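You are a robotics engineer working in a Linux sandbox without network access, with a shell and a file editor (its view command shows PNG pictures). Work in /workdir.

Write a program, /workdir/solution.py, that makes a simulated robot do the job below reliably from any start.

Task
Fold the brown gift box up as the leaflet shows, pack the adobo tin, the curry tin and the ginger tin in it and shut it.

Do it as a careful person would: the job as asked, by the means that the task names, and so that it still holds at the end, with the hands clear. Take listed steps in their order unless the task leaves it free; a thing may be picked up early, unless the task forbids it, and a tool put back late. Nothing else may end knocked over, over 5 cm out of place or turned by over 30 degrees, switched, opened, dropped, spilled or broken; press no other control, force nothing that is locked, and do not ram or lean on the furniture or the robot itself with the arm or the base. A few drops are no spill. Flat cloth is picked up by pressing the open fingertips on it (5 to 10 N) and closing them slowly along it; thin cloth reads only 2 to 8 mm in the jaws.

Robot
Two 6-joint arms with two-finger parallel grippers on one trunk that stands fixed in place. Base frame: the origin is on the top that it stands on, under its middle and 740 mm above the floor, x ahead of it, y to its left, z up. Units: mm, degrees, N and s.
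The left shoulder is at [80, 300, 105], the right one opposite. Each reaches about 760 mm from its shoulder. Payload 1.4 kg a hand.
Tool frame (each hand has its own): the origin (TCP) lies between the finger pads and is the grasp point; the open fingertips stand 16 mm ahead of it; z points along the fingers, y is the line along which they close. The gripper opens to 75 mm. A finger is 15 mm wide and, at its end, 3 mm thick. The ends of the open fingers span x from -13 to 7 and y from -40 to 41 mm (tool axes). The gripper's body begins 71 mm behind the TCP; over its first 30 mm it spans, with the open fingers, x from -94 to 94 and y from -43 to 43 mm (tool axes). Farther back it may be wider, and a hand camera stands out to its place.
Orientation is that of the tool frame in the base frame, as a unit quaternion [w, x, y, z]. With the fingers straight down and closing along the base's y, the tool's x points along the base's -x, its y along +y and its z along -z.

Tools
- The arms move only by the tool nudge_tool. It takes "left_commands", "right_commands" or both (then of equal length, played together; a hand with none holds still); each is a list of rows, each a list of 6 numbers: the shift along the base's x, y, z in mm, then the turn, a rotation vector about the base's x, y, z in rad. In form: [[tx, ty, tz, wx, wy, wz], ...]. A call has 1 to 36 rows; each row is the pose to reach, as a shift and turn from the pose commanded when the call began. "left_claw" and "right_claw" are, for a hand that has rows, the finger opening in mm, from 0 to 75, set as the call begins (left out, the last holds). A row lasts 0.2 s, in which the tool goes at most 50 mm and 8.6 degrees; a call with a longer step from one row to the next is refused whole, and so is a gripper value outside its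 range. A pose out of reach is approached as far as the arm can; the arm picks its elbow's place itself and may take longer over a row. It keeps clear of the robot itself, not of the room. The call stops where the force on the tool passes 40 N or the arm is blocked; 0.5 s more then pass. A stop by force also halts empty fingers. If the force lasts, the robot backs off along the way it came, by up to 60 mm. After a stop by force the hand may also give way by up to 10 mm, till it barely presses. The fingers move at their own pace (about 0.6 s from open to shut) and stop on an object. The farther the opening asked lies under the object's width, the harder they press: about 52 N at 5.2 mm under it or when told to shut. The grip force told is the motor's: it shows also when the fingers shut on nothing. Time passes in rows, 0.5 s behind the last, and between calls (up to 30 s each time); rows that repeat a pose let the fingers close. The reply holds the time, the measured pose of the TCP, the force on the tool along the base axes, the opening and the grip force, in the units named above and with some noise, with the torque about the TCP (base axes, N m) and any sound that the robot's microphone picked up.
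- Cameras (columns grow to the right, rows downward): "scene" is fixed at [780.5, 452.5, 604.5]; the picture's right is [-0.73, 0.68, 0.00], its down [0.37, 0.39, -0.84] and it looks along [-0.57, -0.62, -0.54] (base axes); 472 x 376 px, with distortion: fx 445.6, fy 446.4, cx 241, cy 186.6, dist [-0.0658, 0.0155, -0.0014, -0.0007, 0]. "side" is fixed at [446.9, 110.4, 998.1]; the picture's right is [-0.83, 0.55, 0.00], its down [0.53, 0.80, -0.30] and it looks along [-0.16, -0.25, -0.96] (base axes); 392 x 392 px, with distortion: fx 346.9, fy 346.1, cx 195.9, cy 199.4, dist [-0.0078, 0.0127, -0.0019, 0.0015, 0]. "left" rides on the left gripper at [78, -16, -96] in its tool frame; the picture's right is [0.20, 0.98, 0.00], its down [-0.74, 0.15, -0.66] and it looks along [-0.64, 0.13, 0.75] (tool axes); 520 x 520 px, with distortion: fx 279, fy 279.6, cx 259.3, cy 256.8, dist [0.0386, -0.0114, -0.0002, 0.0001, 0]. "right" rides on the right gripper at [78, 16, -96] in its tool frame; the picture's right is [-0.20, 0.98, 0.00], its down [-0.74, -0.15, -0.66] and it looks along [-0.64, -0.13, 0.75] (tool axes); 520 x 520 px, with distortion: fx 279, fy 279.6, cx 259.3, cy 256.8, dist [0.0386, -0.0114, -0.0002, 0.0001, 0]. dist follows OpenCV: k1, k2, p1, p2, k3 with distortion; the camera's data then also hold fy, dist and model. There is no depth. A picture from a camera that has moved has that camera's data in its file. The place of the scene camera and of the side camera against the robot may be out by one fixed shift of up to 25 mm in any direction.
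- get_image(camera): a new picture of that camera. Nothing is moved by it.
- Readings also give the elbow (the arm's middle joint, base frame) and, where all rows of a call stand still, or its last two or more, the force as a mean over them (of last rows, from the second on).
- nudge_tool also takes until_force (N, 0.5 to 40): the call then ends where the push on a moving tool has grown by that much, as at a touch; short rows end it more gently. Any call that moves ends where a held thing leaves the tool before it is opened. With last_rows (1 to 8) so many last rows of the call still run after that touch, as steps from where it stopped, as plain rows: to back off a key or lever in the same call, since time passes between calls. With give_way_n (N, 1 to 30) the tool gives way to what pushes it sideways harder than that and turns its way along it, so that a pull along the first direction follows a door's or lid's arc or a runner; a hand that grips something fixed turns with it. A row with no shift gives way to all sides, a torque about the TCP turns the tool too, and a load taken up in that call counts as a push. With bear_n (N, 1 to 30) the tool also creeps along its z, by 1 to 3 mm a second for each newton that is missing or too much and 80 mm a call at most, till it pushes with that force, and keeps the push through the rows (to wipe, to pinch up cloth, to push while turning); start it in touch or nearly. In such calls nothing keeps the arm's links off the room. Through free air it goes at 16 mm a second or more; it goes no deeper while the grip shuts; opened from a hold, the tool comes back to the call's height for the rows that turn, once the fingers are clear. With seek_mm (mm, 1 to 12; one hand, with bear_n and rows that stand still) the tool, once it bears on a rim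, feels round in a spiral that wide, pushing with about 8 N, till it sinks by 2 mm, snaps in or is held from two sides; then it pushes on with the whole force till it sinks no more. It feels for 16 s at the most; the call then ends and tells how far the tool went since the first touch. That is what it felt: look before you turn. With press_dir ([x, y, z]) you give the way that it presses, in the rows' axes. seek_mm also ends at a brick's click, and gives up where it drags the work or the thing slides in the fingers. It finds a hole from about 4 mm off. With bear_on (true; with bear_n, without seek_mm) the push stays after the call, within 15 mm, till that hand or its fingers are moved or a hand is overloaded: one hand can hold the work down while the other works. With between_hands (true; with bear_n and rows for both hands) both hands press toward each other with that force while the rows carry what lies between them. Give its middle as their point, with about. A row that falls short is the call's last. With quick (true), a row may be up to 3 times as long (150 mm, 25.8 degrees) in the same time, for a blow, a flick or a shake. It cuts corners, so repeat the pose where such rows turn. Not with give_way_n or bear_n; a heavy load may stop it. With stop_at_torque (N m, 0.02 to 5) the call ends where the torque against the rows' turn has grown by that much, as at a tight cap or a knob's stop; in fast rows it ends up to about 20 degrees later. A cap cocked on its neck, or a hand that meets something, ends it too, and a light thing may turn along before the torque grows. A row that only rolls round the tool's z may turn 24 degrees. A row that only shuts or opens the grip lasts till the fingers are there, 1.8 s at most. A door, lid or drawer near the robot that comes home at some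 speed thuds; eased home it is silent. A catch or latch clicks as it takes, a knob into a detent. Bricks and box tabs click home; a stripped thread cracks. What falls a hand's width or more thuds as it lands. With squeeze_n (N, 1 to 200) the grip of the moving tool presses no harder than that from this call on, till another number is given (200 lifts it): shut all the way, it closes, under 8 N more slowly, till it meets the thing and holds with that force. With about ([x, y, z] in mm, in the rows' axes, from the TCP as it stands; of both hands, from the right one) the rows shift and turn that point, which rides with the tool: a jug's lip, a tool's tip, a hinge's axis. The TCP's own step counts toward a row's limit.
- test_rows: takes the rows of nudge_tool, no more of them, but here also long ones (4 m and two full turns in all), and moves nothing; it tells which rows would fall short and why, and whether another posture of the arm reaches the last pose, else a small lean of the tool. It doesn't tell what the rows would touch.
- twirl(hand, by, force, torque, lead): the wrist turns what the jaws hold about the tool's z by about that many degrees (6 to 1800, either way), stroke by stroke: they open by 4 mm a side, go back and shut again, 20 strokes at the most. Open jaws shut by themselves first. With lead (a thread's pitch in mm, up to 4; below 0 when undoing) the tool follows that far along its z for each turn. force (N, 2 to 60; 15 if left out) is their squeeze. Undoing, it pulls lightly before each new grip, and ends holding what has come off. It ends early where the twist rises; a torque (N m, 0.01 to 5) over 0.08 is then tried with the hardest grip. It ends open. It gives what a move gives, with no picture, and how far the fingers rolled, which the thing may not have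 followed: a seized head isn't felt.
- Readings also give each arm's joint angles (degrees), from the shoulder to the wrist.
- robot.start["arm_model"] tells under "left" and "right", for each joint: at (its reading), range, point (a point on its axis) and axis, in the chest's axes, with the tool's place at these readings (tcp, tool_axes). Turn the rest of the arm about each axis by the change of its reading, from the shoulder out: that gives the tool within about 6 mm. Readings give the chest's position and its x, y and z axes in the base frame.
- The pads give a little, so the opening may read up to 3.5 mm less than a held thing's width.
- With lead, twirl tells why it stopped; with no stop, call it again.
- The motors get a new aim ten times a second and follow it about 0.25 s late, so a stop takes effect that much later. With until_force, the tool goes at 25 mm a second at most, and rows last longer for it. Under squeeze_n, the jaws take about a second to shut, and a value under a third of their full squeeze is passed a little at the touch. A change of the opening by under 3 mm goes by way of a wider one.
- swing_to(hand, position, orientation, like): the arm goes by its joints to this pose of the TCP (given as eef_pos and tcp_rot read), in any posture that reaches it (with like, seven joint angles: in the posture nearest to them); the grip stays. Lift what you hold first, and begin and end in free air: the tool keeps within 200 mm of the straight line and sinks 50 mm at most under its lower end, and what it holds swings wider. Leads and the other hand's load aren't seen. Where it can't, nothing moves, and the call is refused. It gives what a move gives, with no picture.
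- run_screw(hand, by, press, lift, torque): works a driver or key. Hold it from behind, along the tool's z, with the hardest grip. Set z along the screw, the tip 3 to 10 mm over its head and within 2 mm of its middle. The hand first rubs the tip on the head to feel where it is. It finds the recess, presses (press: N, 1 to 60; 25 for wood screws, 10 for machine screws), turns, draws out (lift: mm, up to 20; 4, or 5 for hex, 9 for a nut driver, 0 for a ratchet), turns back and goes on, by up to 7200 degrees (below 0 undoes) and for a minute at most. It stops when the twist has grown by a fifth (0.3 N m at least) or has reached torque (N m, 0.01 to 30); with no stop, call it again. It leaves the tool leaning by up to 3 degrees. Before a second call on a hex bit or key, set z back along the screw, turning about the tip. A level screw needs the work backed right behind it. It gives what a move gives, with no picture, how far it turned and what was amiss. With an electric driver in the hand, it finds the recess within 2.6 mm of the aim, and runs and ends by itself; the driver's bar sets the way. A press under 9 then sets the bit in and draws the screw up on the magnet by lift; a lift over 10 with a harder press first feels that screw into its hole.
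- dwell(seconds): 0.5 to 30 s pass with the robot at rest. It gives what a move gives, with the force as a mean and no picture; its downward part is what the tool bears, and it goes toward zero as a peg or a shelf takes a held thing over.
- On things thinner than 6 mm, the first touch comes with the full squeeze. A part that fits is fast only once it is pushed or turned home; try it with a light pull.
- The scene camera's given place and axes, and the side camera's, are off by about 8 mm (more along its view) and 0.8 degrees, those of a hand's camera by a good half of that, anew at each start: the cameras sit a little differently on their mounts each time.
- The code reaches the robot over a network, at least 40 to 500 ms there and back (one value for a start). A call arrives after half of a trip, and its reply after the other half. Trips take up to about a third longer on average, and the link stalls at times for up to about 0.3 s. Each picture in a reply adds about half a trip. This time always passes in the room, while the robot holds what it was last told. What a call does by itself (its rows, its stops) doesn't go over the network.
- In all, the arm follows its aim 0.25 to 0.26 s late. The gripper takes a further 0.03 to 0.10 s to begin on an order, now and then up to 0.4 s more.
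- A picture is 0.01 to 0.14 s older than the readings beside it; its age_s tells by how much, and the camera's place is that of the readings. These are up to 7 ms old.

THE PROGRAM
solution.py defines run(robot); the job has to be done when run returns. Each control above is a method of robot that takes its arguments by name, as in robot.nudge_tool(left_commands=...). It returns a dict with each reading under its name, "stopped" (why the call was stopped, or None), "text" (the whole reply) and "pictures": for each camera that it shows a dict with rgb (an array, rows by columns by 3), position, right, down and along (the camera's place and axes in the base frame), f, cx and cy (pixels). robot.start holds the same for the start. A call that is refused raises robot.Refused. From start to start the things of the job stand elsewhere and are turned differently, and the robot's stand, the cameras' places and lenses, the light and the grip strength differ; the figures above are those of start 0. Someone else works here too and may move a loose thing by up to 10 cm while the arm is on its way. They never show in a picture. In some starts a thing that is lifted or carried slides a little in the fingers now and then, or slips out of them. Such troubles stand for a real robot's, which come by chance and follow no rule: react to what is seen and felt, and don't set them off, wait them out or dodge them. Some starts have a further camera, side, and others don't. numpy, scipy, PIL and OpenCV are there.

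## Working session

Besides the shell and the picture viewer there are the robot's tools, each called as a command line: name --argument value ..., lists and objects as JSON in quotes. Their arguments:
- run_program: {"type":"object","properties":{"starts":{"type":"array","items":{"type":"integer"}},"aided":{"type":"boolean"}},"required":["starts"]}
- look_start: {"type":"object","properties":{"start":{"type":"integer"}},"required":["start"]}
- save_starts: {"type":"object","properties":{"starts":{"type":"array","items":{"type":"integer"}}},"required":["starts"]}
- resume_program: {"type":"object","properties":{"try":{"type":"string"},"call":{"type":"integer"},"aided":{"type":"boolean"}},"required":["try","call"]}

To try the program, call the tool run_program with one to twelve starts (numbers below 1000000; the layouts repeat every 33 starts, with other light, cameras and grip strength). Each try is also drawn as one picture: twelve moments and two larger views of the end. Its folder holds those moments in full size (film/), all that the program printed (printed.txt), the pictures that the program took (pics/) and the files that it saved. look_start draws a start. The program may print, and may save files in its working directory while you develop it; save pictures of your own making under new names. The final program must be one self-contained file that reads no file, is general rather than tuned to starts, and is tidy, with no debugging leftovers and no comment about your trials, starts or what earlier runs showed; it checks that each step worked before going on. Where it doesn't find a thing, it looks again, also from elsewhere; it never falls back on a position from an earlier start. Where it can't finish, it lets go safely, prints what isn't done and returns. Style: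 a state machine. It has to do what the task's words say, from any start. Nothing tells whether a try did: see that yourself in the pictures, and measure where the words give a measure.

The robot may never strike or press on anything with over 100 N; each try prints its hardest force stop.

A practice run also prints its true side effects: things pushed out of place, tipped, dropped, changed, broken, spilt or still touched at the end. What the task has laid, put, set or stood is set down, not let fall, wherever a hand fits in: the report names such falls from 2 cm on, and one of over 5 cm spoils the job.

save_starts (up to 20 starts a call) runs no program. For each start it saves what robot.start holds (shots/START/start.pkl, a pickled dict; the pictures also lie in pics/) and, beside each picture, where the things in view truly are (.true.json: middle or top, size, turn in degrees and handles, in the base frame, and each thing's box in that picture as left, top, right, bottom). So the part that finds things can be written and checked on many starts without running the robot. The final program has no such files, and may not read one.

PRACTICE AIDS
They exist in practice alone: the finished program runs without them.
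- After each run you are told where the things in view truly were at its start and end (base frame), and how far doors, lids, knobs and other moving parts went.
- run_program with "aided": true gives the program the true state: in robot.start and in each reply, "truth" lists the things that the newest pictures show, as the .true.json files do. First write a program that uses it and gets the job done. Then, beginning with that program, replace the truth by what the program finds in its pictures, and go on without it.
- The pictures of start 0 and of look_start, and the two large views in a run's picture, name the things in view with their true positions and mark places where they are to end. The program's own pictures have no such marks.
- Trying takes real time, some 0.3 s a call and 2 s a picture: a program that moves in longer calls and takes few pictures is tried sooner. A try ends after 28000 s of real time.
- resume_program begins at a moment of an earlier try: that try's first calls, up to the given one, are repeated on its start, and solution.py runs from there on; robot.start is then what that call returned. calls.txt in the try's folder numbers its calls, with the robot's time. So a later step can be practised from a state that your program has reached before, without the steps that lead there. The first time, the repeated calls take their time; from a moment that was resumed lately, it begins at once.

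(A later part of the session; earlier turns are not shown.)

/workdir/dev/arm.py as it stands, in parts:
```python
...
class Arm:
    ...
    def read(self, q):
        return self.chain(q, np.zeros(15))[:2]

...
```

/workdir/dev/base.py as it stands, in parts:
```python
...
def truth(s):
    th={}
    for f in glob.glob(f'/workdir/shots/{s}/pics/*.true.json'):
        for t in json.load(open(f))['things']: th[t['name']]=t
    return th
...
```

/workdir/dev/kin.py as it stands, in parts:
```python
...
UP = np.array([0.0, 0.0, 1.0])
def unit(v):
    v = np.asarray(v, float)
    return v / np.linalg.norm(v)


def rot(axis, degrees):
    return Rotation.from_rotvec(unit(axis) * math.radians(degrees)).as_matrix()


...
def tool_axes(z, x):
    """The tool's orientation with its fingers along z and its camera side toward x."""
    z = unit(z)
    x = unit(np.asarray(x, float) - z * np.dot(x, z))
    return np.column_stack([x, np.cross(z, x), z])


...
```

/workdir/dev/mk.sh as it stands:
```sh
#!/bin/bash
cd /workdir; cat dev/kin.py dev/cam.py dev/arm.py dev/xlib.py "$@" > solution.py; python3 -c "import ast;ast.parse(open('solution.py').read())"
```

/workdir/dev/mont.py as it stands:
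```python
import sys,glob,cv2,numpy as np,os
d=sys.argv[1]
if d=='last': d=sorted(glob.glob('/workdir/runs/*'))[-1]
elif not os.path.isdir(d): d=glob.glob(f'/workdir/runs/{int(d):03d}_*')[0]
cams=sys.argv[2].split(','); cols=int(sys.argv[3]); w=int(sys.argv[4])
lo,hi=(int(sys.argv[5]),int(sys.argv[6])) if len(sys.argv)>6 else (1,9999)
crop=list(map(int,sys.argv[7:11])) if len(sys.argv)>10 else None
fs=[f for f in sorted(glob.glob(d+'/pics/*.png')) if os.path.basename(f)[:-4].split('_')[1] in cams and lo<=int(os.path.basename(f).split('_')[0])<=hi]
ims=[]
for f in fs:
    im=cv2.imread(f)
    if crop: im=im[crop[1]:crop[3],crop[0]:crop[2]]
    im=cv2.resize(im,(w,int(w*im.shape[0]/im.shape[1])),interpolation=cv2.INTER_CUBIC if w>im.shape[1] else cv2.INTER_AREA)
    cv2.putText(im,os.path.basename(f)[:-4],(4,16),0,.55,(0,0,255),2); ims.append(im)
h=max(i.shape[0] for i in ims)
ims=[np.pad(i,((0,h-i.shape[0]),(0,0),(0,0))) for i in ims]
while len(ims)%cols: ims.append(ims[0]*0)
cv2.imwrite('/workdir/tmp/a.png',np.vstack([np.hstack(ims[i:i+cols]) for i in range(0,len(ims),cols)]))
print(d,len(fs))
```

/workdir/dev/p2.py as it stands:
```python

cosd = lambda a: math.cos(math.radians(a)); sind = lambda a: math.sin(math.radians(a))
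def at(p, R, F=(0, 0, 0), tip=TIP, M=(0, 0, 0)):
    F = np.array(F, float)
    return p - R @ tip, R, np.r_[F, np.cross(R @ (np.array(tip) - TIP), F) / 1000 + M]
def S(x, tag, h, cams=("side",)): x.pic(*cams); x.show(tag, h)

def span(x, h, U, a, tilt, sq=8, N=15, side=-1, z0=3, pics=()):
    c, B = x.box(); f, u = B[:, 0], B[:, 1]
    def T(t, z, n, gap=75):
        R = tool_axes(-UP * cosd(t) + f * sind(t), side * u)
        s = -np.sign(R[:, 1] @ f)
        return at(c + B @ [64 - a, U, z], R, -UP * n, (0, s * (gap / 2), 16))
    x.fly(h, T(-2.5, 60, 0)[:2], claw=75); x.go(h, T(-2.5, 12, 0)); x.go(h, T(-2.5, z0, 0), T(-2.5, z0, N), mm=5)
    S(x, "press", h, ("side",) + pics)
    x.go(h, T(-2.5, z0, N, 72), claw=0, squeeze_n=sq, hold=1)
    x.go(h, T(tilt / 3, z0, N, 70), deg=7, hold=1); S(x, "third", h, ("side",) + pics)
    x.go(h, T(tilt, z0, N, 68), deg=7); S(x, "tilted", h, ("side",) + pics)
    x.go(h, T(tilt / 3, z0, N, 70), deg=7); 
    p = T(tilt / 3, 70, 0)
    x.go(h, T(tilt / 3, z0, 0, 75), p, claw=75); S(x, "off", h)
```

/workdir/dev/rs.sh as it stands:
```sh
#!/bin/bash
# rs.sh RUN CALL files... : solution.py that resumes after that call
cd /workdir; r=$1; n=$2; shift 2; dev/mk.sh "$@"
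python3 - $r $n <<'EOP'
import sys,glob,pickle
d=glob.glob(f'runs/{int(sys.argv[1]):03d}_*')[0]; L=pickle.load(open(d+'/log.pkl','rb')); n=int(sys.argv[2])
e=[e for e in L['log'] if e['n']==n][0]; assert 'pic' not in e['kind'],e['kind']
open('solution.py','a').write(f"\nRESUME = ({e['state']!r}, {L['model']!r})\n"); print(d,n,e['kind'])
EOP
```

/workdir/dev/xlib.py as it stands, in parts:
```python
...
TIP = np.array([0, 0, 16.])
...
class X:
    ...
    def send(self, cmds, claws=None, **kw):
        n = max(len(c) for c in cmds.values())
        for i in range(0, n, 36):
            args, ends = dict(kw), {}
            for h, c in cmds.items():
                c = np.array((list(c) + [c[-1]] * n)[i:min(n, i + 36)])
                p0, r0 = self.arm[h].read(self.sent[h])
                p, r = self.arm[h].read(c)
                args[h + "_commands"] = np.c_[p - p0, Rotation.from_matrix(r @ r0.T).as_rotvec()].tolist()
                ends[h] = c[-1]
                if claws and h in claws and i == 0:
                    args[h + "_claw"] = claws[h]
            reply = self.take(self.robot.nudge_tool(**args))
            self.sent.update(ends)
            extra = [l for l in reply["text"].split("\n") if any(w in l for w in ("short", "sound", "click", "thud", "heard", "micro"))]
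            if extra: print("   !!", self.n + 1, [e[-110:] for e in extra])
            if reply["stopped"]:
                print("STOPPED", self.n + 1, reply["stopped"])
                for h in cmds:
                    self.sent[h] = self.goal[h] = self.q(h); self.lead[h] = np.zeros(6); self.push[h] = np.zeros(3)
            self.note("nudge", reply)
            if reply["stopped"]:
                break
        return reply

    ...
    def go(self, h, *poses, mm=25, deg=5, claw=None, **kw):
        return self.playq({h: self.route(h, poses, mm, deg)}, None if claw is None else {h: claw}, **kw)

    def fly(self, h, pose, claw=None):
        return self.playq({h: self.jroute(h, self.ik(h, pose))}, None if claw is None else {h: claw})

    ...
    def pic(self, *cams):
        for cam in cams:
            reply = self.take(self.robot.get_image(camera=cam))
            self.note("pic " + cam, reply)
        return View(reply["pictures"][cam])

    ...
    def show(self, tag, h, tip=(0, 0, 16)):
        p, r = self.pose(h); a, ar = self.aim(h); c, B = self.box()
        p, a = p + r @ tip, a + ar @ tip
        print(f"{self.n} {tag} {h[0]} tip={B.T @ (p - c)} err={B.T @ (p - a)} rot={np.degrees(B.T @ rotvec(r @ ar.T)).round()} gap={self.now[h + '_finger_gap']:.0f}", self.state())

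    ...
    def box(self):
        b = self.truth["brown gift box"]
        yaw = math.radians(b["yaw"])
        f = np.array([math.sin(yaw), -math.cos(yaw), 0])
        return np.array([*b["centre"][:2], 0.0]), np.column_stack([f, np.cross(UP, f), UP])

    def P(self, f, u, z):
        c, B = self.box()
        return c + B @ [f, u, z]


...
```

resume_program --try "018_start24" --call 13 --aided true

```text
start 24: the program ran to its end; ended at 39 s after 13 calls; force stops 0; side effects: gift box front is still touched; picture: runs/022_start24/film.png
truly, at the start (base frame, mm): brown gift box middle [325.0, 6.0, 2.0], turned 112.0 degrees; adobo tin middle [277.0, 308.0, 17.0], turned 20.0 degrees; brown gift box inside top [321.0, 4.0, 3.0], turned 112.0 degrees; curry tin middle [234.0, 385.0, 17.0], turned 29.0 degrees; ginger tin middle [192.0, 462.0, 17.0], turned 38.0 degrees; brown gift box left inner wall middle [401.0, -187.0, 2.0], turned to 0.0 degrees (shut 90.0, open 0.0); brown gift box left wall top middle [388.0, -154.0, 2.0], turned to 0.0 degrees (shut 90.0, open 0.0); brown gift box left outer wall middle [375.0, -121.0, 2.0], turned to 0.0 degrees (shut 90.0, open 0.0); brown gift box left back ear middle [284.0, -149.0, 2.0], turned to 0.0 degrees (shut 90.0, open 0.0); brown gift box left front ear middle [461.0, -79.0, 2.0], turned to -0.0 degrees (shut 90.0, open 0.0); white tin board middle [234.0, 385.0, 4.0], turned 29.0 degrees; brown gift box left lid wing middle [189.0, -173.0, 2.0], turned to 0.0 degrees (shut 90.0, open 0.0); brown gift box back wall middle [235.0, -30.0, 2.0], turned to -0.0 degrees (shut 90.0, open 0.0); brown gift box front wall middle [414.0, 41.0, 2.0], turned to 0.0 degrees (shut 90.0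, open 0.0); brown gift box lid middle [147.0, -65.0, 2.0], turned to -0.0 degrees (shut 90.0, open 0.0); brown gift box tuck flap middle [62.0, -99.0, 2.0], turned to -0.0 degrees (shut 90.0, open 0.0)
truly, at the end (base frame, mm): brown gift box middle [315.0, -145.0, 2.0], turned 94.0 degrees; adobo tin middle [277.0, 308.0, 17.0], turned 20.0 degrees; brown gift box inside top [311.0, -146.0, 3.0], turned 94.0 degrees; curry tin middle [234.0, 385.0, 17.0], turned 29.0 degrees; ginger tin middle [192.0, 462.0, 17.0], turned 38.0 degrees; brown gift box front wall middle [411.0, -139.0, 2.0], turned to 0.1 degrees (shut 90.0, open 0.0); brown gift box left front ear middle [418.0, -267.0, 2.0], turned to 0.0 degrees (shut 90.0, open 0.0); brown gift box left outer wall middle [324.0, -281.0, 2.0], turned to 0.0 degrees (shut 90.0, open 0.0); brown gift box left wall top middle [326.0, -317.0, 2.0], turned to 0.0 degrees (shut 90.0, open 0.0); brown gift box right front ear middle [401.0, -11.0, 2.0], turned to 0.0 degrees (shut 90.0, open 0.0); brown gift box left inner wall middle [328.0, -352.0, 2.0], turned to 0.0 degrees (shut 90.0, open 0.0); brown gift box back wall middle [218.0, -152.0, 2.0], turned to -0.1 degrees (shut 90.0, open 0.0); brown gift box left back ear middle [228.0, -280.0, 2.0], turned to 0.1 degrees (shut 90.0, open 0.0); brown gift box right outer wall middle [306.0, -10.0, 2.0], turned to 0.0 degrees (shut 90.0, open 0.0); brown gift box right wall top middle [303.0, 26.0, 2.0], turned to -0.1 degrees (shut 90.0, open 0.0); brown gift box right back ear middle [211.0, -23.0, 2.0], turned to 0.0 degrees (shut 90.0, open 0.0)
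truly, parts that move: brown gift box left inner wall turns from 90 (shut) to 0 (open) degrees: 0 at the start, 0 to 0 on the way, 0 at the end; brown gift box left wall top turns from 90 (shut) to 0 (open) degrees: 0 at the start, 0 to 0 on the way, 0 at the end; brown gift box left outer wall turns from 90 (shut) to 0 (open) degrees: 0 at the start, 0 to 0 on the way, 0 at the end; brown gift box left back ear turns from 90 (shut) to 0 (open) degrees: 0 at the start, 0 to 0.1 on the way, 0.1 at the end; brown gift box left front ear turns from 90 (shut) to 0 (open) degrees: -0 at the start, -0 to -0 on the way, 0 at the end; brown gift box left lid wing turns from 90 (shut) to 0 (open) degrees: 0 at the start, 0 to 0.1 on the way, 0.1 at the end; brown gift box back wall turns from 90 (shut) to 0 (open) degrees: -0 at the start, -0.1 to -0 on the way, -0.1 at the end; brown gift box front wall turns from 90 (shut) to 0 (open) degrees: 0 at the start, 0 to 8 on the way, 0.1 at the end
18 press r tip=[ 99.1 -43.9   2.4] err=[-1.4  1.1 -0.6] rot=[0. 0. 0.] gap=75 box 311,-145,2 y94 t0 
20 shut r tip=[ 98.9 -43.5   2.9] err=[ 3.9  1.5 -0.3] rot=[ 1. -1.  0.] gap=61 box 312,-145,2 y94 t0 
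22 shift r tip=[ 99.2 -43.7   3.6] err=[4.3 1.2 0.3] rot=[ 1. -1.  0.] gap=61 box 312,-145,2 y94 t0 fw=1
24 5 r tip=[ 98.1 -43.8   7.5] err=[ 3.2  1.1 -0.4] rot=[ 0. -1.  0.] gap=61 box 312,-145,2 y94 t0 fw=8
26 20 r tip=[ 83.6 -43.9   9.6] err=[-6.4  0.8 -6.7] rot=[ 1.  1. -0.] gap=34 box 315,-145,2 y94 t0
```

```bash
cd /workdir; python3 dev/mont.py last right 3 520 1 99 120 120 400 320
```

```text
/workdir/runs/022_start24 5
```

View /workdir/tmp/a.png

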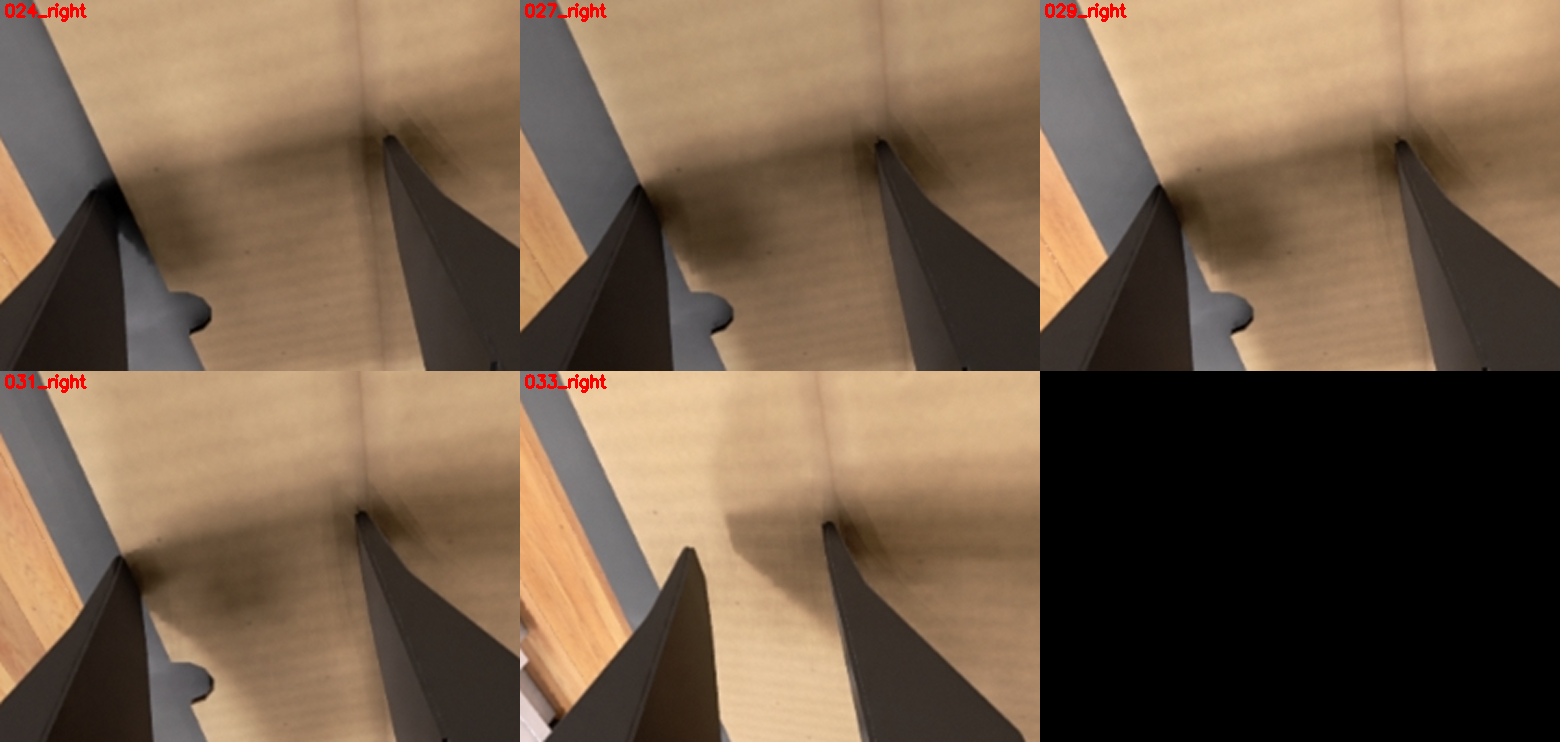

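```bash
cd /workdir; cat > dev/e13.py <<'E'

def main(x):
    x.pic("side"); h = "right"; U = -45; N = 24
    c, B = x.box(); f, u = B[:, 0], B[:, 1]
    def T(t, z, n, gap=75, a=1, share=0.0):
        R = tool_axes(-UP * cosd(t) + f * sind(t), -u)
        s = -np.sign(R[:, 1] @ f)
        p, R, F = at(c + B @ [64 - a, U, z], R, -UP * n, (0, s * (gap / 2), 16))
        F[3:] *= 1 - 2 * share
        return p, R, F
    x.fly(h, T(-5, 60, 0)[:2], claw=75); x.go(h, T(-5, 14, 0)); x.go(h, T(-5, 7, 1, share=1), mm=5); x.go(h, T(-5, 7, 1, a=17, share=1), mm=5)
    S(x, "seat", h, (h,))
    x.go(h, T(-3, 4, 2, a=17, share=.5), T(-3, 4, N, a=17, share=.2), mm=5)
    x.go(h, T(-3, 4, N, 72, a=17, share=.1), claw=0, squeeze_n=15, hold=3); S(x, "shut", h, (h,))
    x.go(h, T(6, 4, N, 72, a=17), deg=7, hold=1); S(x, "6", h, (h,))
    x.go(h, T(14, 4, N, 72, a=17), deg=7, hold=1); S(x, "14", h, (h,))
    x.go(h, T(25, 4, N, 72, a=17), deg=7, hold=1); S(x, "25", h, (h,))
    x.go(h, T(42, 4, N, 72, a=17), deg=7); S(x, "42", h, (h,))
E
dev/rs.sh 18 13 dev/p2.py dev/e13.py
```

```text
runs/018_start24 13 nudge
```

resume_program --try "018_start24" --call 13 --aided true

```text
start 24: the program ran to its end; ended at 47 s after 17 calls; force stops 1, the hardest at 40 N; side effects: gift box is still touched; picture: runs/023_start24/film.png
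truly, at the start (base frame, mm): brown gift box middle [325.0, 6.0, 2.0], turned 112.0 degrees; adobo tin middle [277.0, 308.0, 17.0], turned 20.0 degrees; brown gift box inside top [321.0, 4.0, 3.0], turned 112.0 degrees; curry tin middle [234.0, 385.0, 17.0], turned 29.0 degrees; ginger tin middle [192.0, 462.0, 17.0], turned 38.0 degrees; brown gift box left inner wall middle [401.0, -187.0, 2.0], turned to 0.0 degrees (shut 90.0, open 0.0); brown gift box left wall top middle [388.0, -154.0, 2.0], turned to 0.0 degrees (shut 90.0, open 0.0); brown gift box left outer wall middle [375.0, -121.0, 2.0], turned to 0.0 degrees (shut 90.0, open 0.0); brown gift box left back ear middle [284.0, -149.0, 2.0], turned to 0.0 degrees (shut 90.0, open 0.0); brown gift box left front ear middle [461.0, -79.0, 2.0], turned to -0.0 degrees (shut 90.0, open 0.0); white tin board middle [234.0, 385.0, 4.0], turned 29.0 degrees; brown gift box left lid wing middle [189.0, -173.0, 2.0], turned to 0.0 degrees (shut 90.0, open 0.0); brown gift box back wall middle [235.0, -30.0, 2.0], turned to -0.0 degrees (shut 90.0, open 0.0); brown gift box front wall middle [414.0, 41.0, 2.0], turned to 0.0 degrees (shut 90.0, open 0.0); brown gift box lid middle [147.0, -65.0, 2.0], turned to -0.0 degrees (shut 90.0, open 0.0); brown gift box tuck flap middle [62.0, -99.0, 2.0], turned to -0.0 degrees (shut 90.0, open 0.0)
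truly, at the end (base frame, mm): brown gift box middle [314.0, -145.0, 2.0], turned 94.0 degrees; adobo tin middle [277.0, 308.0, 17.0], turned 20.0 degrees; brown gift box inside top [310.0, -145.0, 3.0], turned 94.0 degrees; curry tin middle [234.0, 385.0, 17.0], turned 29.0 degrees; ginger tin middle [192.0, 462.0, 17.0], turned 38.0 degrees; brown gift box front wall middle [410.0, -139.0, 2.0], turned to 0.9 degrees (shut 90.0, open 0.0); brown gift box left front ear middle [417.0, -267.0, 2.0], turned to 0.0 degrees (shut 90.0, open 0.0); brown gift box left outer wall middle [322.0, -280.0, 2.0], turned to 0.3 degrees (shut 90.0, open 0.0); brown gift box left wall top middle [324.0, -316.0, 2.0], turned to 0.0 degrees (shut 90.0, open 0.0); brown gift box back wall middle [217.0, -151.0, 2.0], turned to -0.0 degrees (shut 90.0, open 0.0); brown gift box left back ear middle [227.0, -279.0, 2.0], turned to 0.3 degrees (shut 90.0, open 0.0); brown gift box left inner wall middle [326.0, -351.0, 2.0], turned to 0.0 degrees (shut 90.0, open 0.0); brown gift box right front ear middle [401.0, -10.0, 2.0], turned to -0.0 degrees (shut 90.0, open 0.0); brown gift box right outer wall middle [305.0, -9.0, 2.0], turned to 0.0 degrees (shut 90.0, open 0.0); brown gift box right wall top middle [303.0, 27.0, 2.0], turned to -0.1 degrees (shut 90.0, open 0.0); brown gift box right back ear middle [211.0, -22.0, 2.0], turned to 0.0 degrees (shut 90.0, open 0.0)
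truly, parts that move: brown gift box left inner wall turns from 90 (shut) to 0 (open) degrees: 0 at the start, 0 to 0 on the way, 0 at the end; brown gift box left wall top turns from 90 (shut) to 0 (open) degrees: 0 at the start, 0 to 0 on the way, 0 at the end; brown gift box left outer wall turns from 90 (shut) to 0 (open) degrees: 0 at the start, 0 to 0.3 on the way, 0.3 at the end; brown gift box left back ear turns from 90 (shut) to 0 (open) degrees: 0 at the start, 0 to 0.3 on the way, 0.3 at the end; brown gift box left front ear turns from 90 (shut) to 0 (open) degrees: -0 at the start, -0 to -0 on the way, 0 at the end; brown gift box left lid wing turns from 90 (shut) to 0 (open) degrees: 0 at the start, 0 to 0.1 on the way, 0.1 at the end; brown gift box back wall turns from 90 (shut) to 0 (open) degrees: -0 at the start, -0 to -0 on the way, -0 at the end; brown gift box front wall turns from 90 (shut) to 0 (open) degrees: 0 at the start, 0 to 0.9 on the way, 0.9 at the end
19 seat r tip=[ 94.1 -44.3   4.8] err=[9.8 0.7 1.1] rot=[ 1. -2.  0.] gap=75 box 311,-145,2 y94 t0 
22 shut r tip=[ 94.  -41.5   1.2] err=[ 9.3  2.1 -1. ] rot=[ 1. -2.  0.] gap=71 box 310,-145,2 y93 t0 fw=1
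24 6 r tip=[ 81.7 -43.6   5. ] err=[-1.1  1.4 -2.8] rot=[ 0. -0. -0.] gap=49 box 311,-145,2 y94 t0 fw=1
26 14 r tip=[ 70.2 -43.7   5.4] err=[-9.7  1.2 -7.3] rot=[ 1.  2. -0.] gap=27 box 313,-145,2 y94 t0 fw=1
STOPPED 27 stopped in row 3 (right hand): the force on the tool passed its limit at 40 N (the readings are from after the stop); the commanded pose is now the measured one
28 25 r tip=[ 58.1 -44.2   5.1] err=[0. 0. 0.] rot=[0. 0. 0.] gap=0 box 316,-145,2 y94 t0 fw=1
30 42 r tip=[ 50.7 -43.   -0.2] err=[-20.    1.8 -28.3] rot=[2. 6. 1.] gap=0 box 314,-145,2 y94 t0 fw=1
```

```bash
cd /workdir; python3 dev/mont.py last right 3 400 1 99 120 120 400 320
```

```text
/workdir/runs/023_start24 6
```

View /workdir/tmp/a.png

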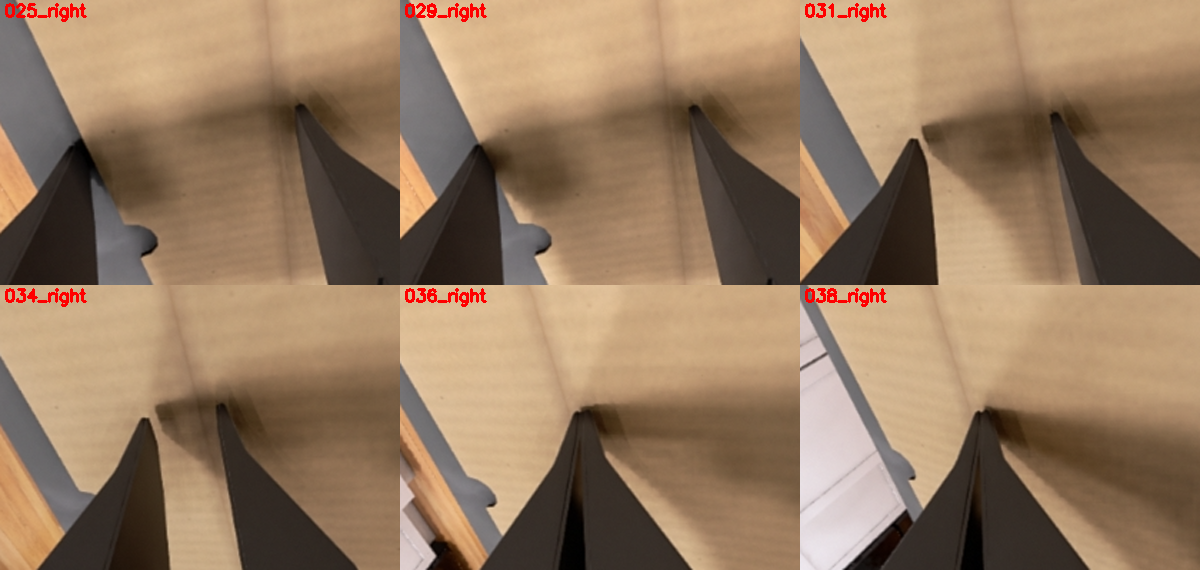

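```bash
cd /workdir
cat > dev/p2.py <<'E'

cosd = lambda a: math.cos(math.radians(a)); sind = lambda a: math.sin(math.radians(a))
def at(p, R, F=(0, 0, 0), tip=TIP, M=(0, 0, 0)):
    F = np.array(F, float)
    return p - R @ tip, R, np.r_[F, np.cross(R @ (np.array(tip) - TIP), F) / 1000 + M]
def S(x, tag, h, cams=("side",)): x.pic(*cams); x.show(tag, h)

def drag(x, h, loc, to, yaw, N=5, mu=0.7):
    c, B = x.box(); f, u = B[:, 0], B[:, 1]
    R = tool_axes(-UP, -u); p = x.P(*loc, 4)
    turn = rot(UP, yaw - x.truth["brown gift box"]["yaw"]); p2 = np.r_[to, 0] + turn @ (p - c); d = unit(p2 - p)
    x.fly(h, at(p + UP * 40, R)[:2], claw=75); x.go(h, at(p + UP * 8, R)); x.go(h, at(p, R, -UP * N), mm=6); S(x, "pressed", h)
    x.go(h, at(p + 10 * d, R, (d * mu - UP) * N), at(p2, turn @ R, (d * mu - UP) * N), mm=15); S(x, "dragged", h)
    x.go(h, at(p2, turn @ R), at(p2 + UP * 40, turn @ R)); S(x, "up", h)

def span(x, h, U, t0, t1, a=6, sq=8, N=12, side=-1, pics=(), gap=66, release=True):
    c, B = x.box(); f, u = B[:, 0], B[:, 1]
    def T(t, z, n, gap=75):
        R = tool_axes(-UP * cosd(t) + f * sind(t), side * u)
        s = -np.sign(R[:, 1] @ f)
        return at(c + B @ [64 - a, U, z], R, -UP * n, (0, s * (gap / 2), 16))
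    x.fly(h, T(t0, 75, 0)[:2], claw=75); x.go(h, T(t0, 12, 0)); x.go(h, T(t0, 4, 0), T(t0, 4, N), mm=5)
    S(x, "press", h, ("side",) + pics)
    x.go(h, T(t0, 4, N, gap), claw=0, squeeze_n=sq, hold=1)
    x.go(h, T((t0 + t1) / 2, 4, N, gap), deg=7, hold=1); S(x, "half", h, ("side",) + pics)
    x.go(h, T(t1, 4, N, gap), deg=7); S(x, "tilted", h, ("side",) + pics)
    if release:
        x.go(h, T(t1, 4, N, 75), claw=75)
        x.go(h, T(t1, 4, 0), T(0, 80, 0), deg=7); S(x, "off", h)
E
cat > dev/e13.py <<'E'

def main(x):
    x.pic("side"); h = "right"
    drag(x, h, (0, -20), (365, -190), 90)
    span(x, h, -40, -12, 48, pics=(h,))
E
dev/rs.sh 18 13 dev/p2.py dev/e13.py
```

```text
runs/018_start24 13 nudge
```

resume_program --try "018_start24" --call 13 --aided true

```text
start 24: the program ran to its end; ended at 37 s after 9 calls; force stops 0; side effects: none; picture: runs/024_start24/film.png
truly, at the start (base frame, mm): brown gift box middle [325.0, 6.0, 2.0], turned 112.0 degrees; adobo tin middle [277.0, 308.0, 17.0], turned 20.0 degrees; brown gift box inside top [321.0, 4.0, 3.0], turned 112.0 degrees; curry tin middle [234.0, 385.0, 17.0], turned 29.0 degrees; ginger tin middle [192.0, 462.0, 17.0], turned 38.0 degrees; brown gift box left inner wall middle [401.0, -187.0, 2.0], turned to 0.0 degrees (shut 90.0, open 0.0); brown gift box left wall top middle [388.0, -154.0, 2.0], turned to 0.0 degrees (shut 90.0, open 0.0); brown gift box left outer wall middle [375.0, -121.0, 2.0], turned to 0.0 degrees (shut 90.0, open 0.0); brown gift box left back ear middle [284.0, -149.0, 2.0], turned to 0.0 degrees (shut 90.0, open 0.0); brown gift box left front ear middle [461.0, -79.0, 2.0], turned to -0.0 degrees (shut 90.0, open 0.0); white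 tin board middle [234.0, 385.0, 4.0], turned 29.0 degrees; brown gift box left lid wing middle [189.0, -173.0, 2.0], turned to 0.0 degrees (shut 90.0, open 0.0); brown gift box back wall middle [235.0, -30.0, 2.0], turned to -0.0 degrees (shut 90.0, open 0.0); brown gift box front wall middle [414.0, 41.0, 2.0], turned to 0.0 degrees (shut 90.0, open 0.0); brown gift box lid middle [147.0, -65.0, 2.0], turned to -0.0 degrees (shut 90.0, open 0.0); brown gift box tuck flap middle [62.0, -99.0, 2.0], turned to -0.0 degrees (shut 90.0, open 0.0)
truly, at the end (base frame, mm): brown gift box middle [346.0, -173.0, 2.0], turned 93.0 degrees; adobo tin middle [277.0, 308.0, 17.0], turned 20.0 degrees; brown gift box inside top [342.0, -173.0, 3.0], turned 93.0 degrees; curry tin middle [234.0, 385.0, 17.0], turned 29.0 degrees; ginger tin middle [192.0, 462.0, 17.0], turned 38.0 degrees; brown gift box front wall middle [442.0, -168.0, 2.0], turned to 0.2 degrees (shut 90.0, open 0.0); brown gift box left outer wall middle [353.0, -309.0, 2.0], turned to 0.0 degrees (shut 90.0, open 0.0); brown gift box back wall middle [250.0, -178.0, 2.0], turned to 0.0 degrees (shut 90.0, open 0.0); brown gift box left front ear middle [447.0, -297.0, 2.0], turned to 0.0 degrees (shut 90.0, open 0.0); brown gift box left wall top middle [354.0, -345.0, 2.0], turned to 0.0 degrees (shut 90.0, open 0.0); brown gift box left back ear middle [257.0, -306.0, 2.0], turned to 0.1 degrees (shut 90.0, open 0.0); brown gift box left inner wall middle [356.0, -380.0, 2.0], turned to 0.0 degrees (shut 90.0, open 0.0); brown gift box right outer wall middle [340.0, -37.0, 2.0], turned to 0.0 degrees (shut 90.0, open 0.0); brown gift box right front ear middle [435.0, -40.0, 2.0], turned to 0.0 degrees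 (shut 90.0, open 0.0); brown gift box right back ear middle [245.0, -49.0, 2.0], turned to 0.0 degrees (shut 90.0, open 0.0); brown gift box lid middle [155.0, -182.0, 2.0], turned to -0.0 degrees (shut 90.0, open 0.0)
truly, parts that move: brown gift box left inner wall turns from 90 (shut) to 0 (open) degrees: 0 at the start, 0 to 0 on the way, 0 at the end; brown gift box left wall top turns from 90 (shut) to 0 (open) degrees: 0 at the start, 0 to 0 on the way, 0 at the end; brown gift box left outer wall turns from 90 (shut) to 0 (open) degrees: 0 at the start, 0 to 0 on the way, 0 at the end; brown gift box left back ear turns from 90 (shut) to 0 (open) degrees: 0 at the start, 0 to 0.1 on the way, 0.1 at the end; brown gift box left front ear turns from 90 (shut) to 0 (open) degrees: -0 at the start, -0 to -0 on the way, 0 at the end; brown gift box left lid wing turns from 90 (shut) to 0 (open) degrees: 0 at the start, 0 to 0.1 on the way, 0.1 at the end; brown gift box back wall turns from 90 (shut) to 0 (open) degrees: -0 at the start, -0 to -0 on the way, 0 at the end; brown gift box front wall turns from 90 (shut) to 0 (open) degrees: 0 at the start, 0 to 0.2 on the way, 0.2 at the end
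18 pressed r tip=[ -4.2 -20.4   3.9] err=[-4.2 -0.4 -0.1] rot=[0. 1. 0.] gap=75 box 311,-145,2 y94 t0 
20 dragged r tip=[ 17.7 -39.5   4.6] err=[ 0.7 -1.6  0.6] rot=[-0. -0. -0.] gap=75 box 346,-173,2 y93 t0 
22 up r tip=[ 14.2 -37.9  44.8] err=[-2.9  0.   0.8] rot=[ 0.  0. -0.] gap=75 box 346,-173,2 y93 t0 
UNREACHABLE right [ 446.  -207.8   82.9] z=[-0.2 -0.  -1. ] q=[ 17.   39.4  62.7  86.5  83.2 -73.9] room=1.5
```

```bash
cd /workdir; python3 dev/mont.py last right 3 400 1 99 60 80 460 380
```

```text
Traceback (most recent call last):
  File "/workdir/dev/mont.py", line 15, in <module>
    h=max(i.shape[0] for i in ims)
ValueError: max() iterable argument is empty
```

View /workdir/tmp/a.png

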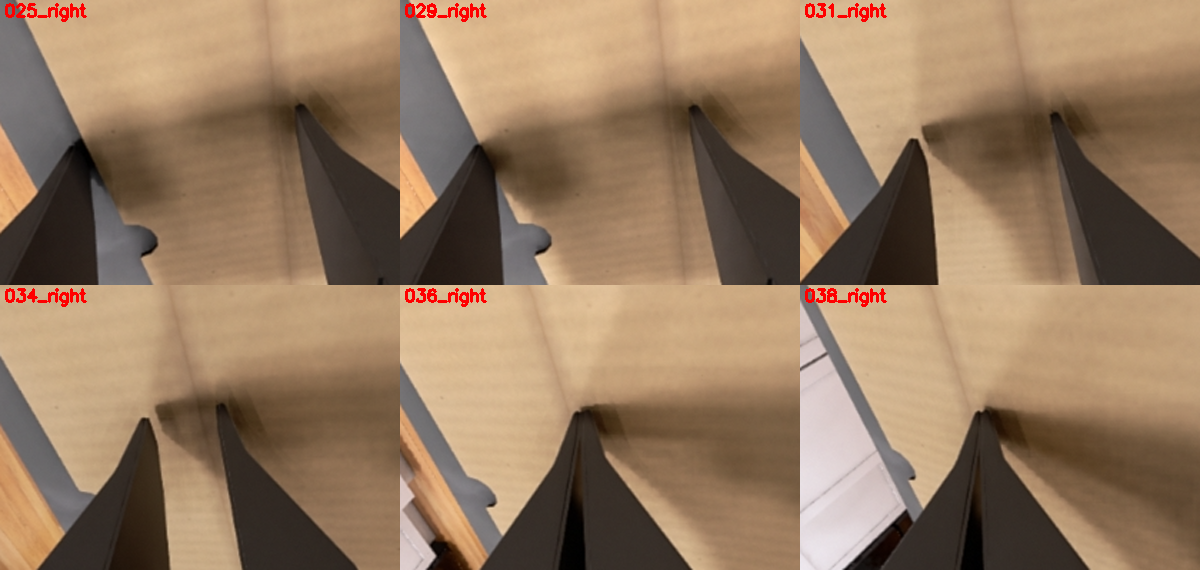

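```bash
cd /workdir; python3 - <<'E'
s=open('dev/p2.py').read()
s=s.replace("x.fly(h, T(t0, 75, 0)[:2], claw=75); x.go(h, T(t0, 12, 0))","x.fly(h, T(5, 65, 0)[:2], claw=75); x.go(h, T(0, 14, 0))")
s=s.replace("x.go(h, T(t0, 4, 0), T(t0, 4, N), mm=5)","x.go(h, T(t0, 5, 0), T(t0, 4, N), mm=5)")
s=s.replace("T(0, 80, 0), deg=7)","T(10, 70, 0), deg=7)")
open('dev/p2.py','w').write(s)
E
cat > dev/e13.py <<'E'

def main(x):
    x.pic("side"); h = "right"
    drag(x, h, (0, -20), (370, -230), 90, N=14, mu=0.8)
    span(x, h, -40, -8, 50, pics=(h,))
E
dev/rs.sh 18 13 dev/p2.py dev/e13.py; rm tmp/a.png
```

```text
runs/018_start24 13 nudge
```

resume_program --try "018_start24" --call 13 --aided true

```text
start 24: the program crashed; ended at 54 s after 23 calls; force stops 0; side effects: gift box is still touched; gift box front is still touched; picture: runs/025_start24/film.png
truly, at the start (base frame, mm): brown gift box middle [325.0, 6.0, 2.0], turned 112.0 degrees; adobo tin middle [277.0, 308.0, 17.0], turned 20.0 degrees; brown gift box inside top [321.0, 4.0, 3.0], turned 112.0 degrees; curry tin middle [234.0, 385.0, 17.0], turned 29.0 degrees; ginger tin middle [192.0, 462.0, 17.0], turned 38.0 degrees; brown gift box left inner wall middle [401.0, -187.0, 2.0], turned to 0.0 degrees (shut 90.0, open 0.0); brown gift box left wall top middle [388.0, -154.0, 2.0], turned to 0.0 degrees (shut 90.0, open 0.0); brown gift box left outer wall middle [375.0, -121.0, 2.0], turned to 0.0 degrees (shut 90.0, open 0.0); brown gift box left back ear middle [284.0, -149.0, 2.0], turned to 0.0 degrees (shut 90.0, open 0.0); brown gift box left front ear middle [461.0, -79.0, 2.0], turned to -0.0 degrees (shut 90.0, open 0.0); white tin board middle [234.0, 385.0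, 4.0], turned 29.0 degrees; brown gift box left lid wing middle [189.0, -173.0, 2.0], turned to 0.0 degrees (shut 90.0, open 0.0); brown gift box back wall middle [235.0, -30.0, 2.0], turned to -0.0 degrees (shut 90.0, open 0.0); brown gift box front wall middle [414.0, 41.0, 2.0], turned to 0.0 degrees (shut 90.0, open 0.0); brown gift box lid middle [147.0, -65.0, 2.0], turned to -0.0 degrees (shut 90.0, open 0.0); brown gift box tuck flap middle [62.0, -99.0, 2.0], turned to -0.0 degrees (shut 90.0, open 0.0)
truly, at the end (base frame, mm): brown gift box middle [353.0, -217.0, 2.0], turned 93.0 degrees; adobo tin middle [277.0, 308.0, 17.0], turned 20.0 degrees; brown gift box inside top [349.0, -217.0, 3.0], turned 93.0 degrees; curry tin middle [234.0, 385.0, 17.0], turned 29.0 degrees; ginger tin middle [192.0, 462.0, 17.0], turned 38.0 degrees; brown gift box front wall middle [449.0, -212.0, 4.0], turned to 4.5 degrees (shut 90.0, open 0.0); brown gift box left front ear middle [455.0, -341.0, 4.0], turned to 0.0 degrees (shut 90.0, open 0.0); brown gift box left outer wall middle [360.0, -353.0, 2.0], turned to 0.2 degrees (shut 90.0, open 0.0); brown gift box left wall top middle [362.0, -389.0, 2.0], turned to 0.0 degrees (shut 90.0, open 0.0); brown gift box right front ear middle [441.0, -84.0, 4.0], turned to 0.0 degrees (shut 90.0, open 0.0); brown gift box back wall middle [256.0, -222.0, 2.0], turned to -0.1 degrees (shut 90.0, open 0.0); brown gift box left inner wall middle [364.0, -424.0, 2.0], turned to 0.0 degrees (shut 90.0, open 0.0); brown gift box right outer wall middle [346.0, -81.0, 2.0], turned to 0.3 degrees (shut 90.0, open 0.0); brown gift box left back ear middle [264.0, -350.0, 2.0], turned to 0.2 degrees (shut 90.0, open 0.0); brown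 gift box right wall top middle [344.0, -45.0, 2.0], turned to -0.1 degrees (shut 90.0, open 0.0); brown gift box right back ear middle [251.0, -93.0, 2.0], turned to 0.0 degrees (shut 90.0, open 0.0)
truly, parts that move: brown gift box left inner wall turns from 90 (shut) to 0 (open) degrees: 0 at the start, 0 to 0 on the way, 0 at the end; brown gift box left wall top turns from 90 (shut) to 0 (open) degrees: 0 at the start, 0 to 0 on the way, 0 at the end; brown gift box left outer wall turns from 90 (shut) to 0 (open) degrees: 0 at the start, 0 to 0.2 on the way, 0.2 at the end; brown gift box left back ear turns from 90 (shut) to 0 (open) degrees: 0 at the start, 0 to 0.2 on the way, 0.2 at the end; brown gift box left front ear turns from 90 (shut) to 0 (open) degrees: -0 at the start, -0 to -0 on the way, 0 at the end; brown gift box left lid wing turns from 90 (shut) to 0 (open) degrees: 0 at the start, 0 to 0.1 on the way, 0.1 at the end; brown gift box back wall turns from 90 (shut) to 0 (open) degrees: -0 at the start, -0.1 to -0 on the way, -0.1 at the end; brown gift box front wall turns from 90 (shut) to 0 (open) degrees: 0 at the start, 0 to 4.5 on the way, 4.5 at the end
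18 pressed r tip=[ -4.4 -18.9   2.7] err=[-4.4  1.1 -1.3] rot=[0. 1. 0.] gap=74 box 311,-145,2 y94 t0 
20 dragged r tip=[ 14.9 -50.3   5.1] err=[  6.6 -16.9   1.1] rot=[-3. -1. -1.] gap=75 box 360,-217,2 y93 t0 
22 up r tip=[  7.8 -34.2  44.4] err=[-0.5 -0.7  0.4] rot=[ 0.  0. -0.] gap=75 box 360,-217,2 y93 t0 
27 press r tip=[100.9 -37.8  -0.1] err=[5.8 2.2 1.1] rot=[ 0. -2.  0.] gap=75 box 360,-217,2 y93 t0 
31 half r tip=[ 89.7 -35.4  13.7] err=[-0.2  4.6 -2.1] rot=[ 1. -1.  0.] gap=51 box 359,-217,2 y93 t0 fw=4
34 tilted r tip=[ 64.5 -39.1   4. ] err=[-20.7   1.2 -25.2] rot=[1. 6. 1.] gap=0 box 354,-217,2 y93 t0 fw=4
Traceback (most recent call last):
  File "solution.py", line 374, in run
    main(x)
    ~~~~^^^
  File "solution.py", line 417, in main
    span(x, h, -40, -8, 50, pics=(h,))
    ~~~~^^^^^^^^^^^^^^^^^^^^^^^^^^^^^^
  File "solution.py", line 412, in span
    x.go(h, T(t1, 4, 0), T(10, 70, 0), deg=7); S(x, "off", h)
    ~~~~^^^^^^^^^^^^^^^^^^^^^^^^^^^^^^^^^^^^^
  File "solution.py", line 319, in go
    return self.playq({h: self.route(h, poses, mm, deg)}, None if claw is None else {h: claw}, **kw)
           ~~~~~~~~~~^^^^^^^^^^^^^^^^^^^^^^^^^^^^^^^^^^^^^^^^^^^^^^^^^^^^^^^^^^^^^^^^^^^^^^^^^^^^^^^
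  File "solution.py", line 291, in playq
    return self.send(cmds, claws, **kw)
           ~~~~~~~~~^^^^^^^^^^^^^^^^^^^
  File "solution.py", line 253, in send
    reply = self.take(self.robot.nudge_tool(**args))
                      ~~~~~~~~~~~~~~~~~~~~~^^^^^^^^
Refused: row 6 steps farther than a row can; nothing moved
```

```bash
cd /workdir; python3 dev/mont.py last right 3 400 1 99 60 80 460 380
```

```text
/workdir/runs/025_start24 3
```

View /workdir/tmp/a.png

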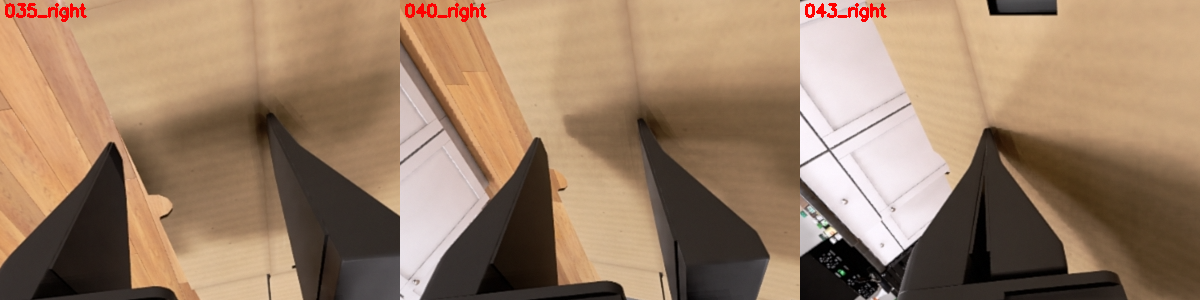

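```bash
cd /workdir; python3 - <<'E'
s=open('dev/xlib.py').read()
s=s.replace('''        n = max(len(c) for c in cmds.values())
        for i in range(0, n, 36):''','''        n = max(len(c) for c in cmds.values())
        cmds = {h: np.array([self.sent[h]] + (list(c) + [c[-1]] * n)[:n]) for h, c in cmds.items()}
        parts = np.ones(n)
        for h, c in cmds.items():
            p, r = self.arm[h].read(c)
            parts = np.maximum(parts, np.ceil(np.maximum(np.linalg.norm(np.diff(p, axis=0), axis=1) / 46, Rotation.from_matrix(r[1:] @ r[:-1].transpose(0, 2, 1)).magnitude() / 0.14)))
        cmds = {h: [c[i] + (c[i + 1] - c[i]) * (j + 1) / parts[i] for i in range(n) for j in range(int(parts[i]))] for h, c in cmds.items()}
        n = int(parts.sum())
        for i in range(0, n, 36):''')
open('dev/xlib.py','w').write(s)
E
cat > dev/e13.py <<'E'

def main(x):
    x.pic("side"); h = "right"; U = -40; N = 10; a = 12
    c, B = x.box(); f, u = B[:, 0], B[:, 1]
    def T(t, z, n, gap=75):
        R = tool_axes(-UP * cosd(t) + f * sind(t), -u)
        s = -np.sign(R[:, 1] @ f)
        return at(c + B @ [64 - a, U, z], R, -UP * n, (0, s * (gap / 2), 16))
    a = 2
    x.fly(h, T(5, 65, 0)[:2], claw=75); x.go(h, T(0, 14, 0)); x.go(h, T(-11, 8, 0), mm=5); a = 10; x.go(h, T(-11, 8, 0), T(-11, 4, 0), T(-11, 4, N), mm=5)
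    S(x, "press", h, (h,))
    x.go(h, T(-11, 4, N, 71), claw=0, squeeze_n=6, hold=4); S(x, "shut", h, (h,))
    for t in (-6, -1, 4, 9, 14, 20, 28):
        x.go(h, T(t, 4, N, 69), hold=0); S(x, str(t), h, (h,))
E
dev/rs.sh 25 21 dev/p2.py dev/e13.py; rm tmp/a.png
```

```text
runs/025_start24 21 nudge
```

resume_program --try "025_start24" --call 21 --aided true

```text
start 24: the program ran to its end; ended at 58 s after 22 calls; force stops 0; side effects: gift box front is still touched; picture: runs/026_start24/film.png
truly, at the start (base frame, mm): brown gift box middle [325.0, 6.0, 2.0], turned 112.0 degrees; adobo tin middle [277.0, 308.0, 17.0], turned 20.0 degrees; brown gift box inside top [321.0, 4.0, 3.0], turned 112.0 degrees; curry tin middle [234.0, 385.0, 17.0], turned 29.0 degrees; ginger tin middle [192.0, 462.0, 17.0], turned 38.0 degrees; brown gift box left inner wall middle [401.0, -187.0, 2.0], turned to 0.0 degrees (shut 90.0, open 0.0); brown gift box left wall top middle [388.0, -154.0, 2.0], turned to 0.0 degrees (shut 90.0, open 0.0); brown gift box left outer wall middle [375.0, -121.0, 2.0], turned to 0.0 degrees (shut 90.0, open 0.0); brown gift box left back ear middle [284.0, -149.0, 2.0], turned to 0.0 degrees (shut 90.0, open 0.0); brown gift box left front ear middle [461.0, -79.0, 2.0], turned to -0.0 degrees (shut 90.0, open 0.0); white tin board middle [234.0, 385.0, 4.0], turned 29.0 degrees; brown gift box left lid wing middle [189.0, -173.0, 2.0], turned to 0.0 degrees (shut 90.0, open 0.0); brown gift box back wall middle [235.0, -30.0, 2.0], turned to -0.0 degrees (shut 90.0, open 0.0); brown gift box front wall middle [414.0, 41.0, 2.0], turned to 0.0 degrees (shut 90.0, open 0.0); brown gift box lid middle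 [147.0, -65.0, 2.0], turned to -0.0 degrees (shut 90.0, open 0.0); brown gift box tuck flap middle [62.0, -99.0, 2.0], turned to -0.0 degrees (shut 90.0, open 0.0)
truly, at the end (base frame, mm): brown gift box middle [361.0, -218.0, 2.0], turned 93.0 degrees; adobo tin middle [277.0, 308.0, 17.0], turned 20.0 degrees; brown gift box inside top [357.0, -218.0, 3.0], turned 93.0 degrees; curry tin middle [234.0, 385.0, 17.0], turned 29.0 degrees; ginger tin middle [192.0, 462.0, 17.0], turned 38.0 degrees; brown gift box front wall middle [457.0, -213.0, 6.0], turned to 7.9 degrees (shut 90.0, open 0.0); brown gift box left front ear middle [463.0, -341.0, 6.0], turned to 0.0 degrees (shut 90.0, open 0.0); brown gift box left outer wall middle [368.0, -354.0, 2.0], turned to 0.0 degrees (shut 90.0, open 0.0); brown gift box left wall top middle [370.0, -390.0, 2.0], turned to 0.0 degrees (shut 90.0, open 0.0); brown gift box back wall middle [264.0, -223.0, 2.0], turned to -0.0 degrees (shut 90.0, open 0.0); brown gift box right front ear middle [449.0, -84.0, 6.0], turned to 0.0 degrees (shut 90.0, open 0.0); brown gift box left inner wall middle [372.0, -425.0, 2.0], turned to 0.0 degrees (shut 90.0, open 0.0); brown gift box left back ear middle [273.0, -352.0, 2.0], turned to 0.2 degrees (shut 90.0, open 0.0); brown gift box right outer wall middle [353.0, -82.0, 2.0], turned to 0.1 degrees (shut 90.0, open 0.0); brown gift box right wall top middle [352.0, -46.0, 2.0], turned to -0.1 degrees (shut 90.0, open 0.0); brown gift box right back ear middle [259.0, -95.0, 2.0], turned to 0.0 degrees (shut 90.0, open 0.0)
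truly, parts that move: brown gift box left inner wall turns from 90 (shut) to 0 (open) degrees: 0 at the start, 0 to 0 on the way, 0 at the end; brown gift box left wall top turns from 90 (shut) to 0 (open) degrees: 0 at the start, 0 to 0 on the way, 0 at the end; brown gift box left outer wall turns from 90 (shut) to 0 (open) degrees: 0 at the start, 0 to 0.2 on the way, 0 at the end; brown gift box left back ear turns from 90 (shut) to 0 (open) degrees: 0 at the start, 0 to 0.2 on the way, 0.2 at the end; brown gift box left front ear turns from 90 (shut) to 0 (open) degrees: -0 at the start, -0 to -0 on the way, 0 at the end; brown gift box left lid wing turns from 90 (shut) to 0 (open) degrees: 0 at the start, 0 to 0.1 on the way, 0.1 at the end; brown gift box back wall turns from 90 (shut) to 0 (open) degrees: -0 at the start, -0 to -0 on the way, -0 at the end; brown gift box front wall turns from 90 (shut) to 0 (open) degrees: 0 at the start, 0 to 25.6 on the way, 7.9 at the end
27 press r tip=[ 97.7 -36.6  -2.4] err=[4.9 3.5 0.7] rot=[ 1. -1.  1.] gap=75 box 358,-217,2 y93 t0 
29 shut r tip=[ 96.  -35.9  -1. ] err=[5.1 3.2 1.8] rot=[ 1. -2.  0.] gap=70 box 358,-218,2 y93 t0 
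31 -6 r tip=[ 95.6 -36.1   2.7] err=[5.2 3.  2.3] rot=[ 1. -1.  0.] gap=70 box 358,-218,2 y93 t0 fw=6
33 -1 r tip=[ 94.8 -36.3   4.9] err=[4.3 2.8 1.5] rot=[ 1. -1.  0.] gap=70 box 358,-218,2 y93 t0 fw=11
35 4 r tip=[ 94.3 -36.2   8.1] err=[3.8 2.9 1.7] rot=[ 1. -1.  1.] gap=69 box 358,-218,2 y93 t0 fw=16
37 9 r tip=[ 93.8 -35.8  11. ] err=[3.7 3.3 1.6] rot=[ 1. -1.  1.] gap=69 box 358,-218,2 y93 t0 fw=22
39 14 r tip=[ 92.6 -36.1  13.6] err=[3.1 3.  1.2] rot=[ 1. -1.  1.] gap=69 box 358,-218,2 y93 t0 fw=26
41 20 r tip=[ 86.6 -36.7  13.6] err=[-1.8  2.4 -2.2] rot=[ 1. -0.  0.] gap=48 box 358,-218,2 y93 t0 fw=8
43 28 r tip=[ 75.  -37.   10.5] err=[-8.6  1.9 -9.7] rot=[1. 2. 0.] gap=22 box 361,-218,2 y93 t0 fw=8
```

```bash
cd /workdir; python3 dev/mont.py last right 3 440 1 99 120 140 380 320
```

```text
/workdir/runs/026_start24 9
```

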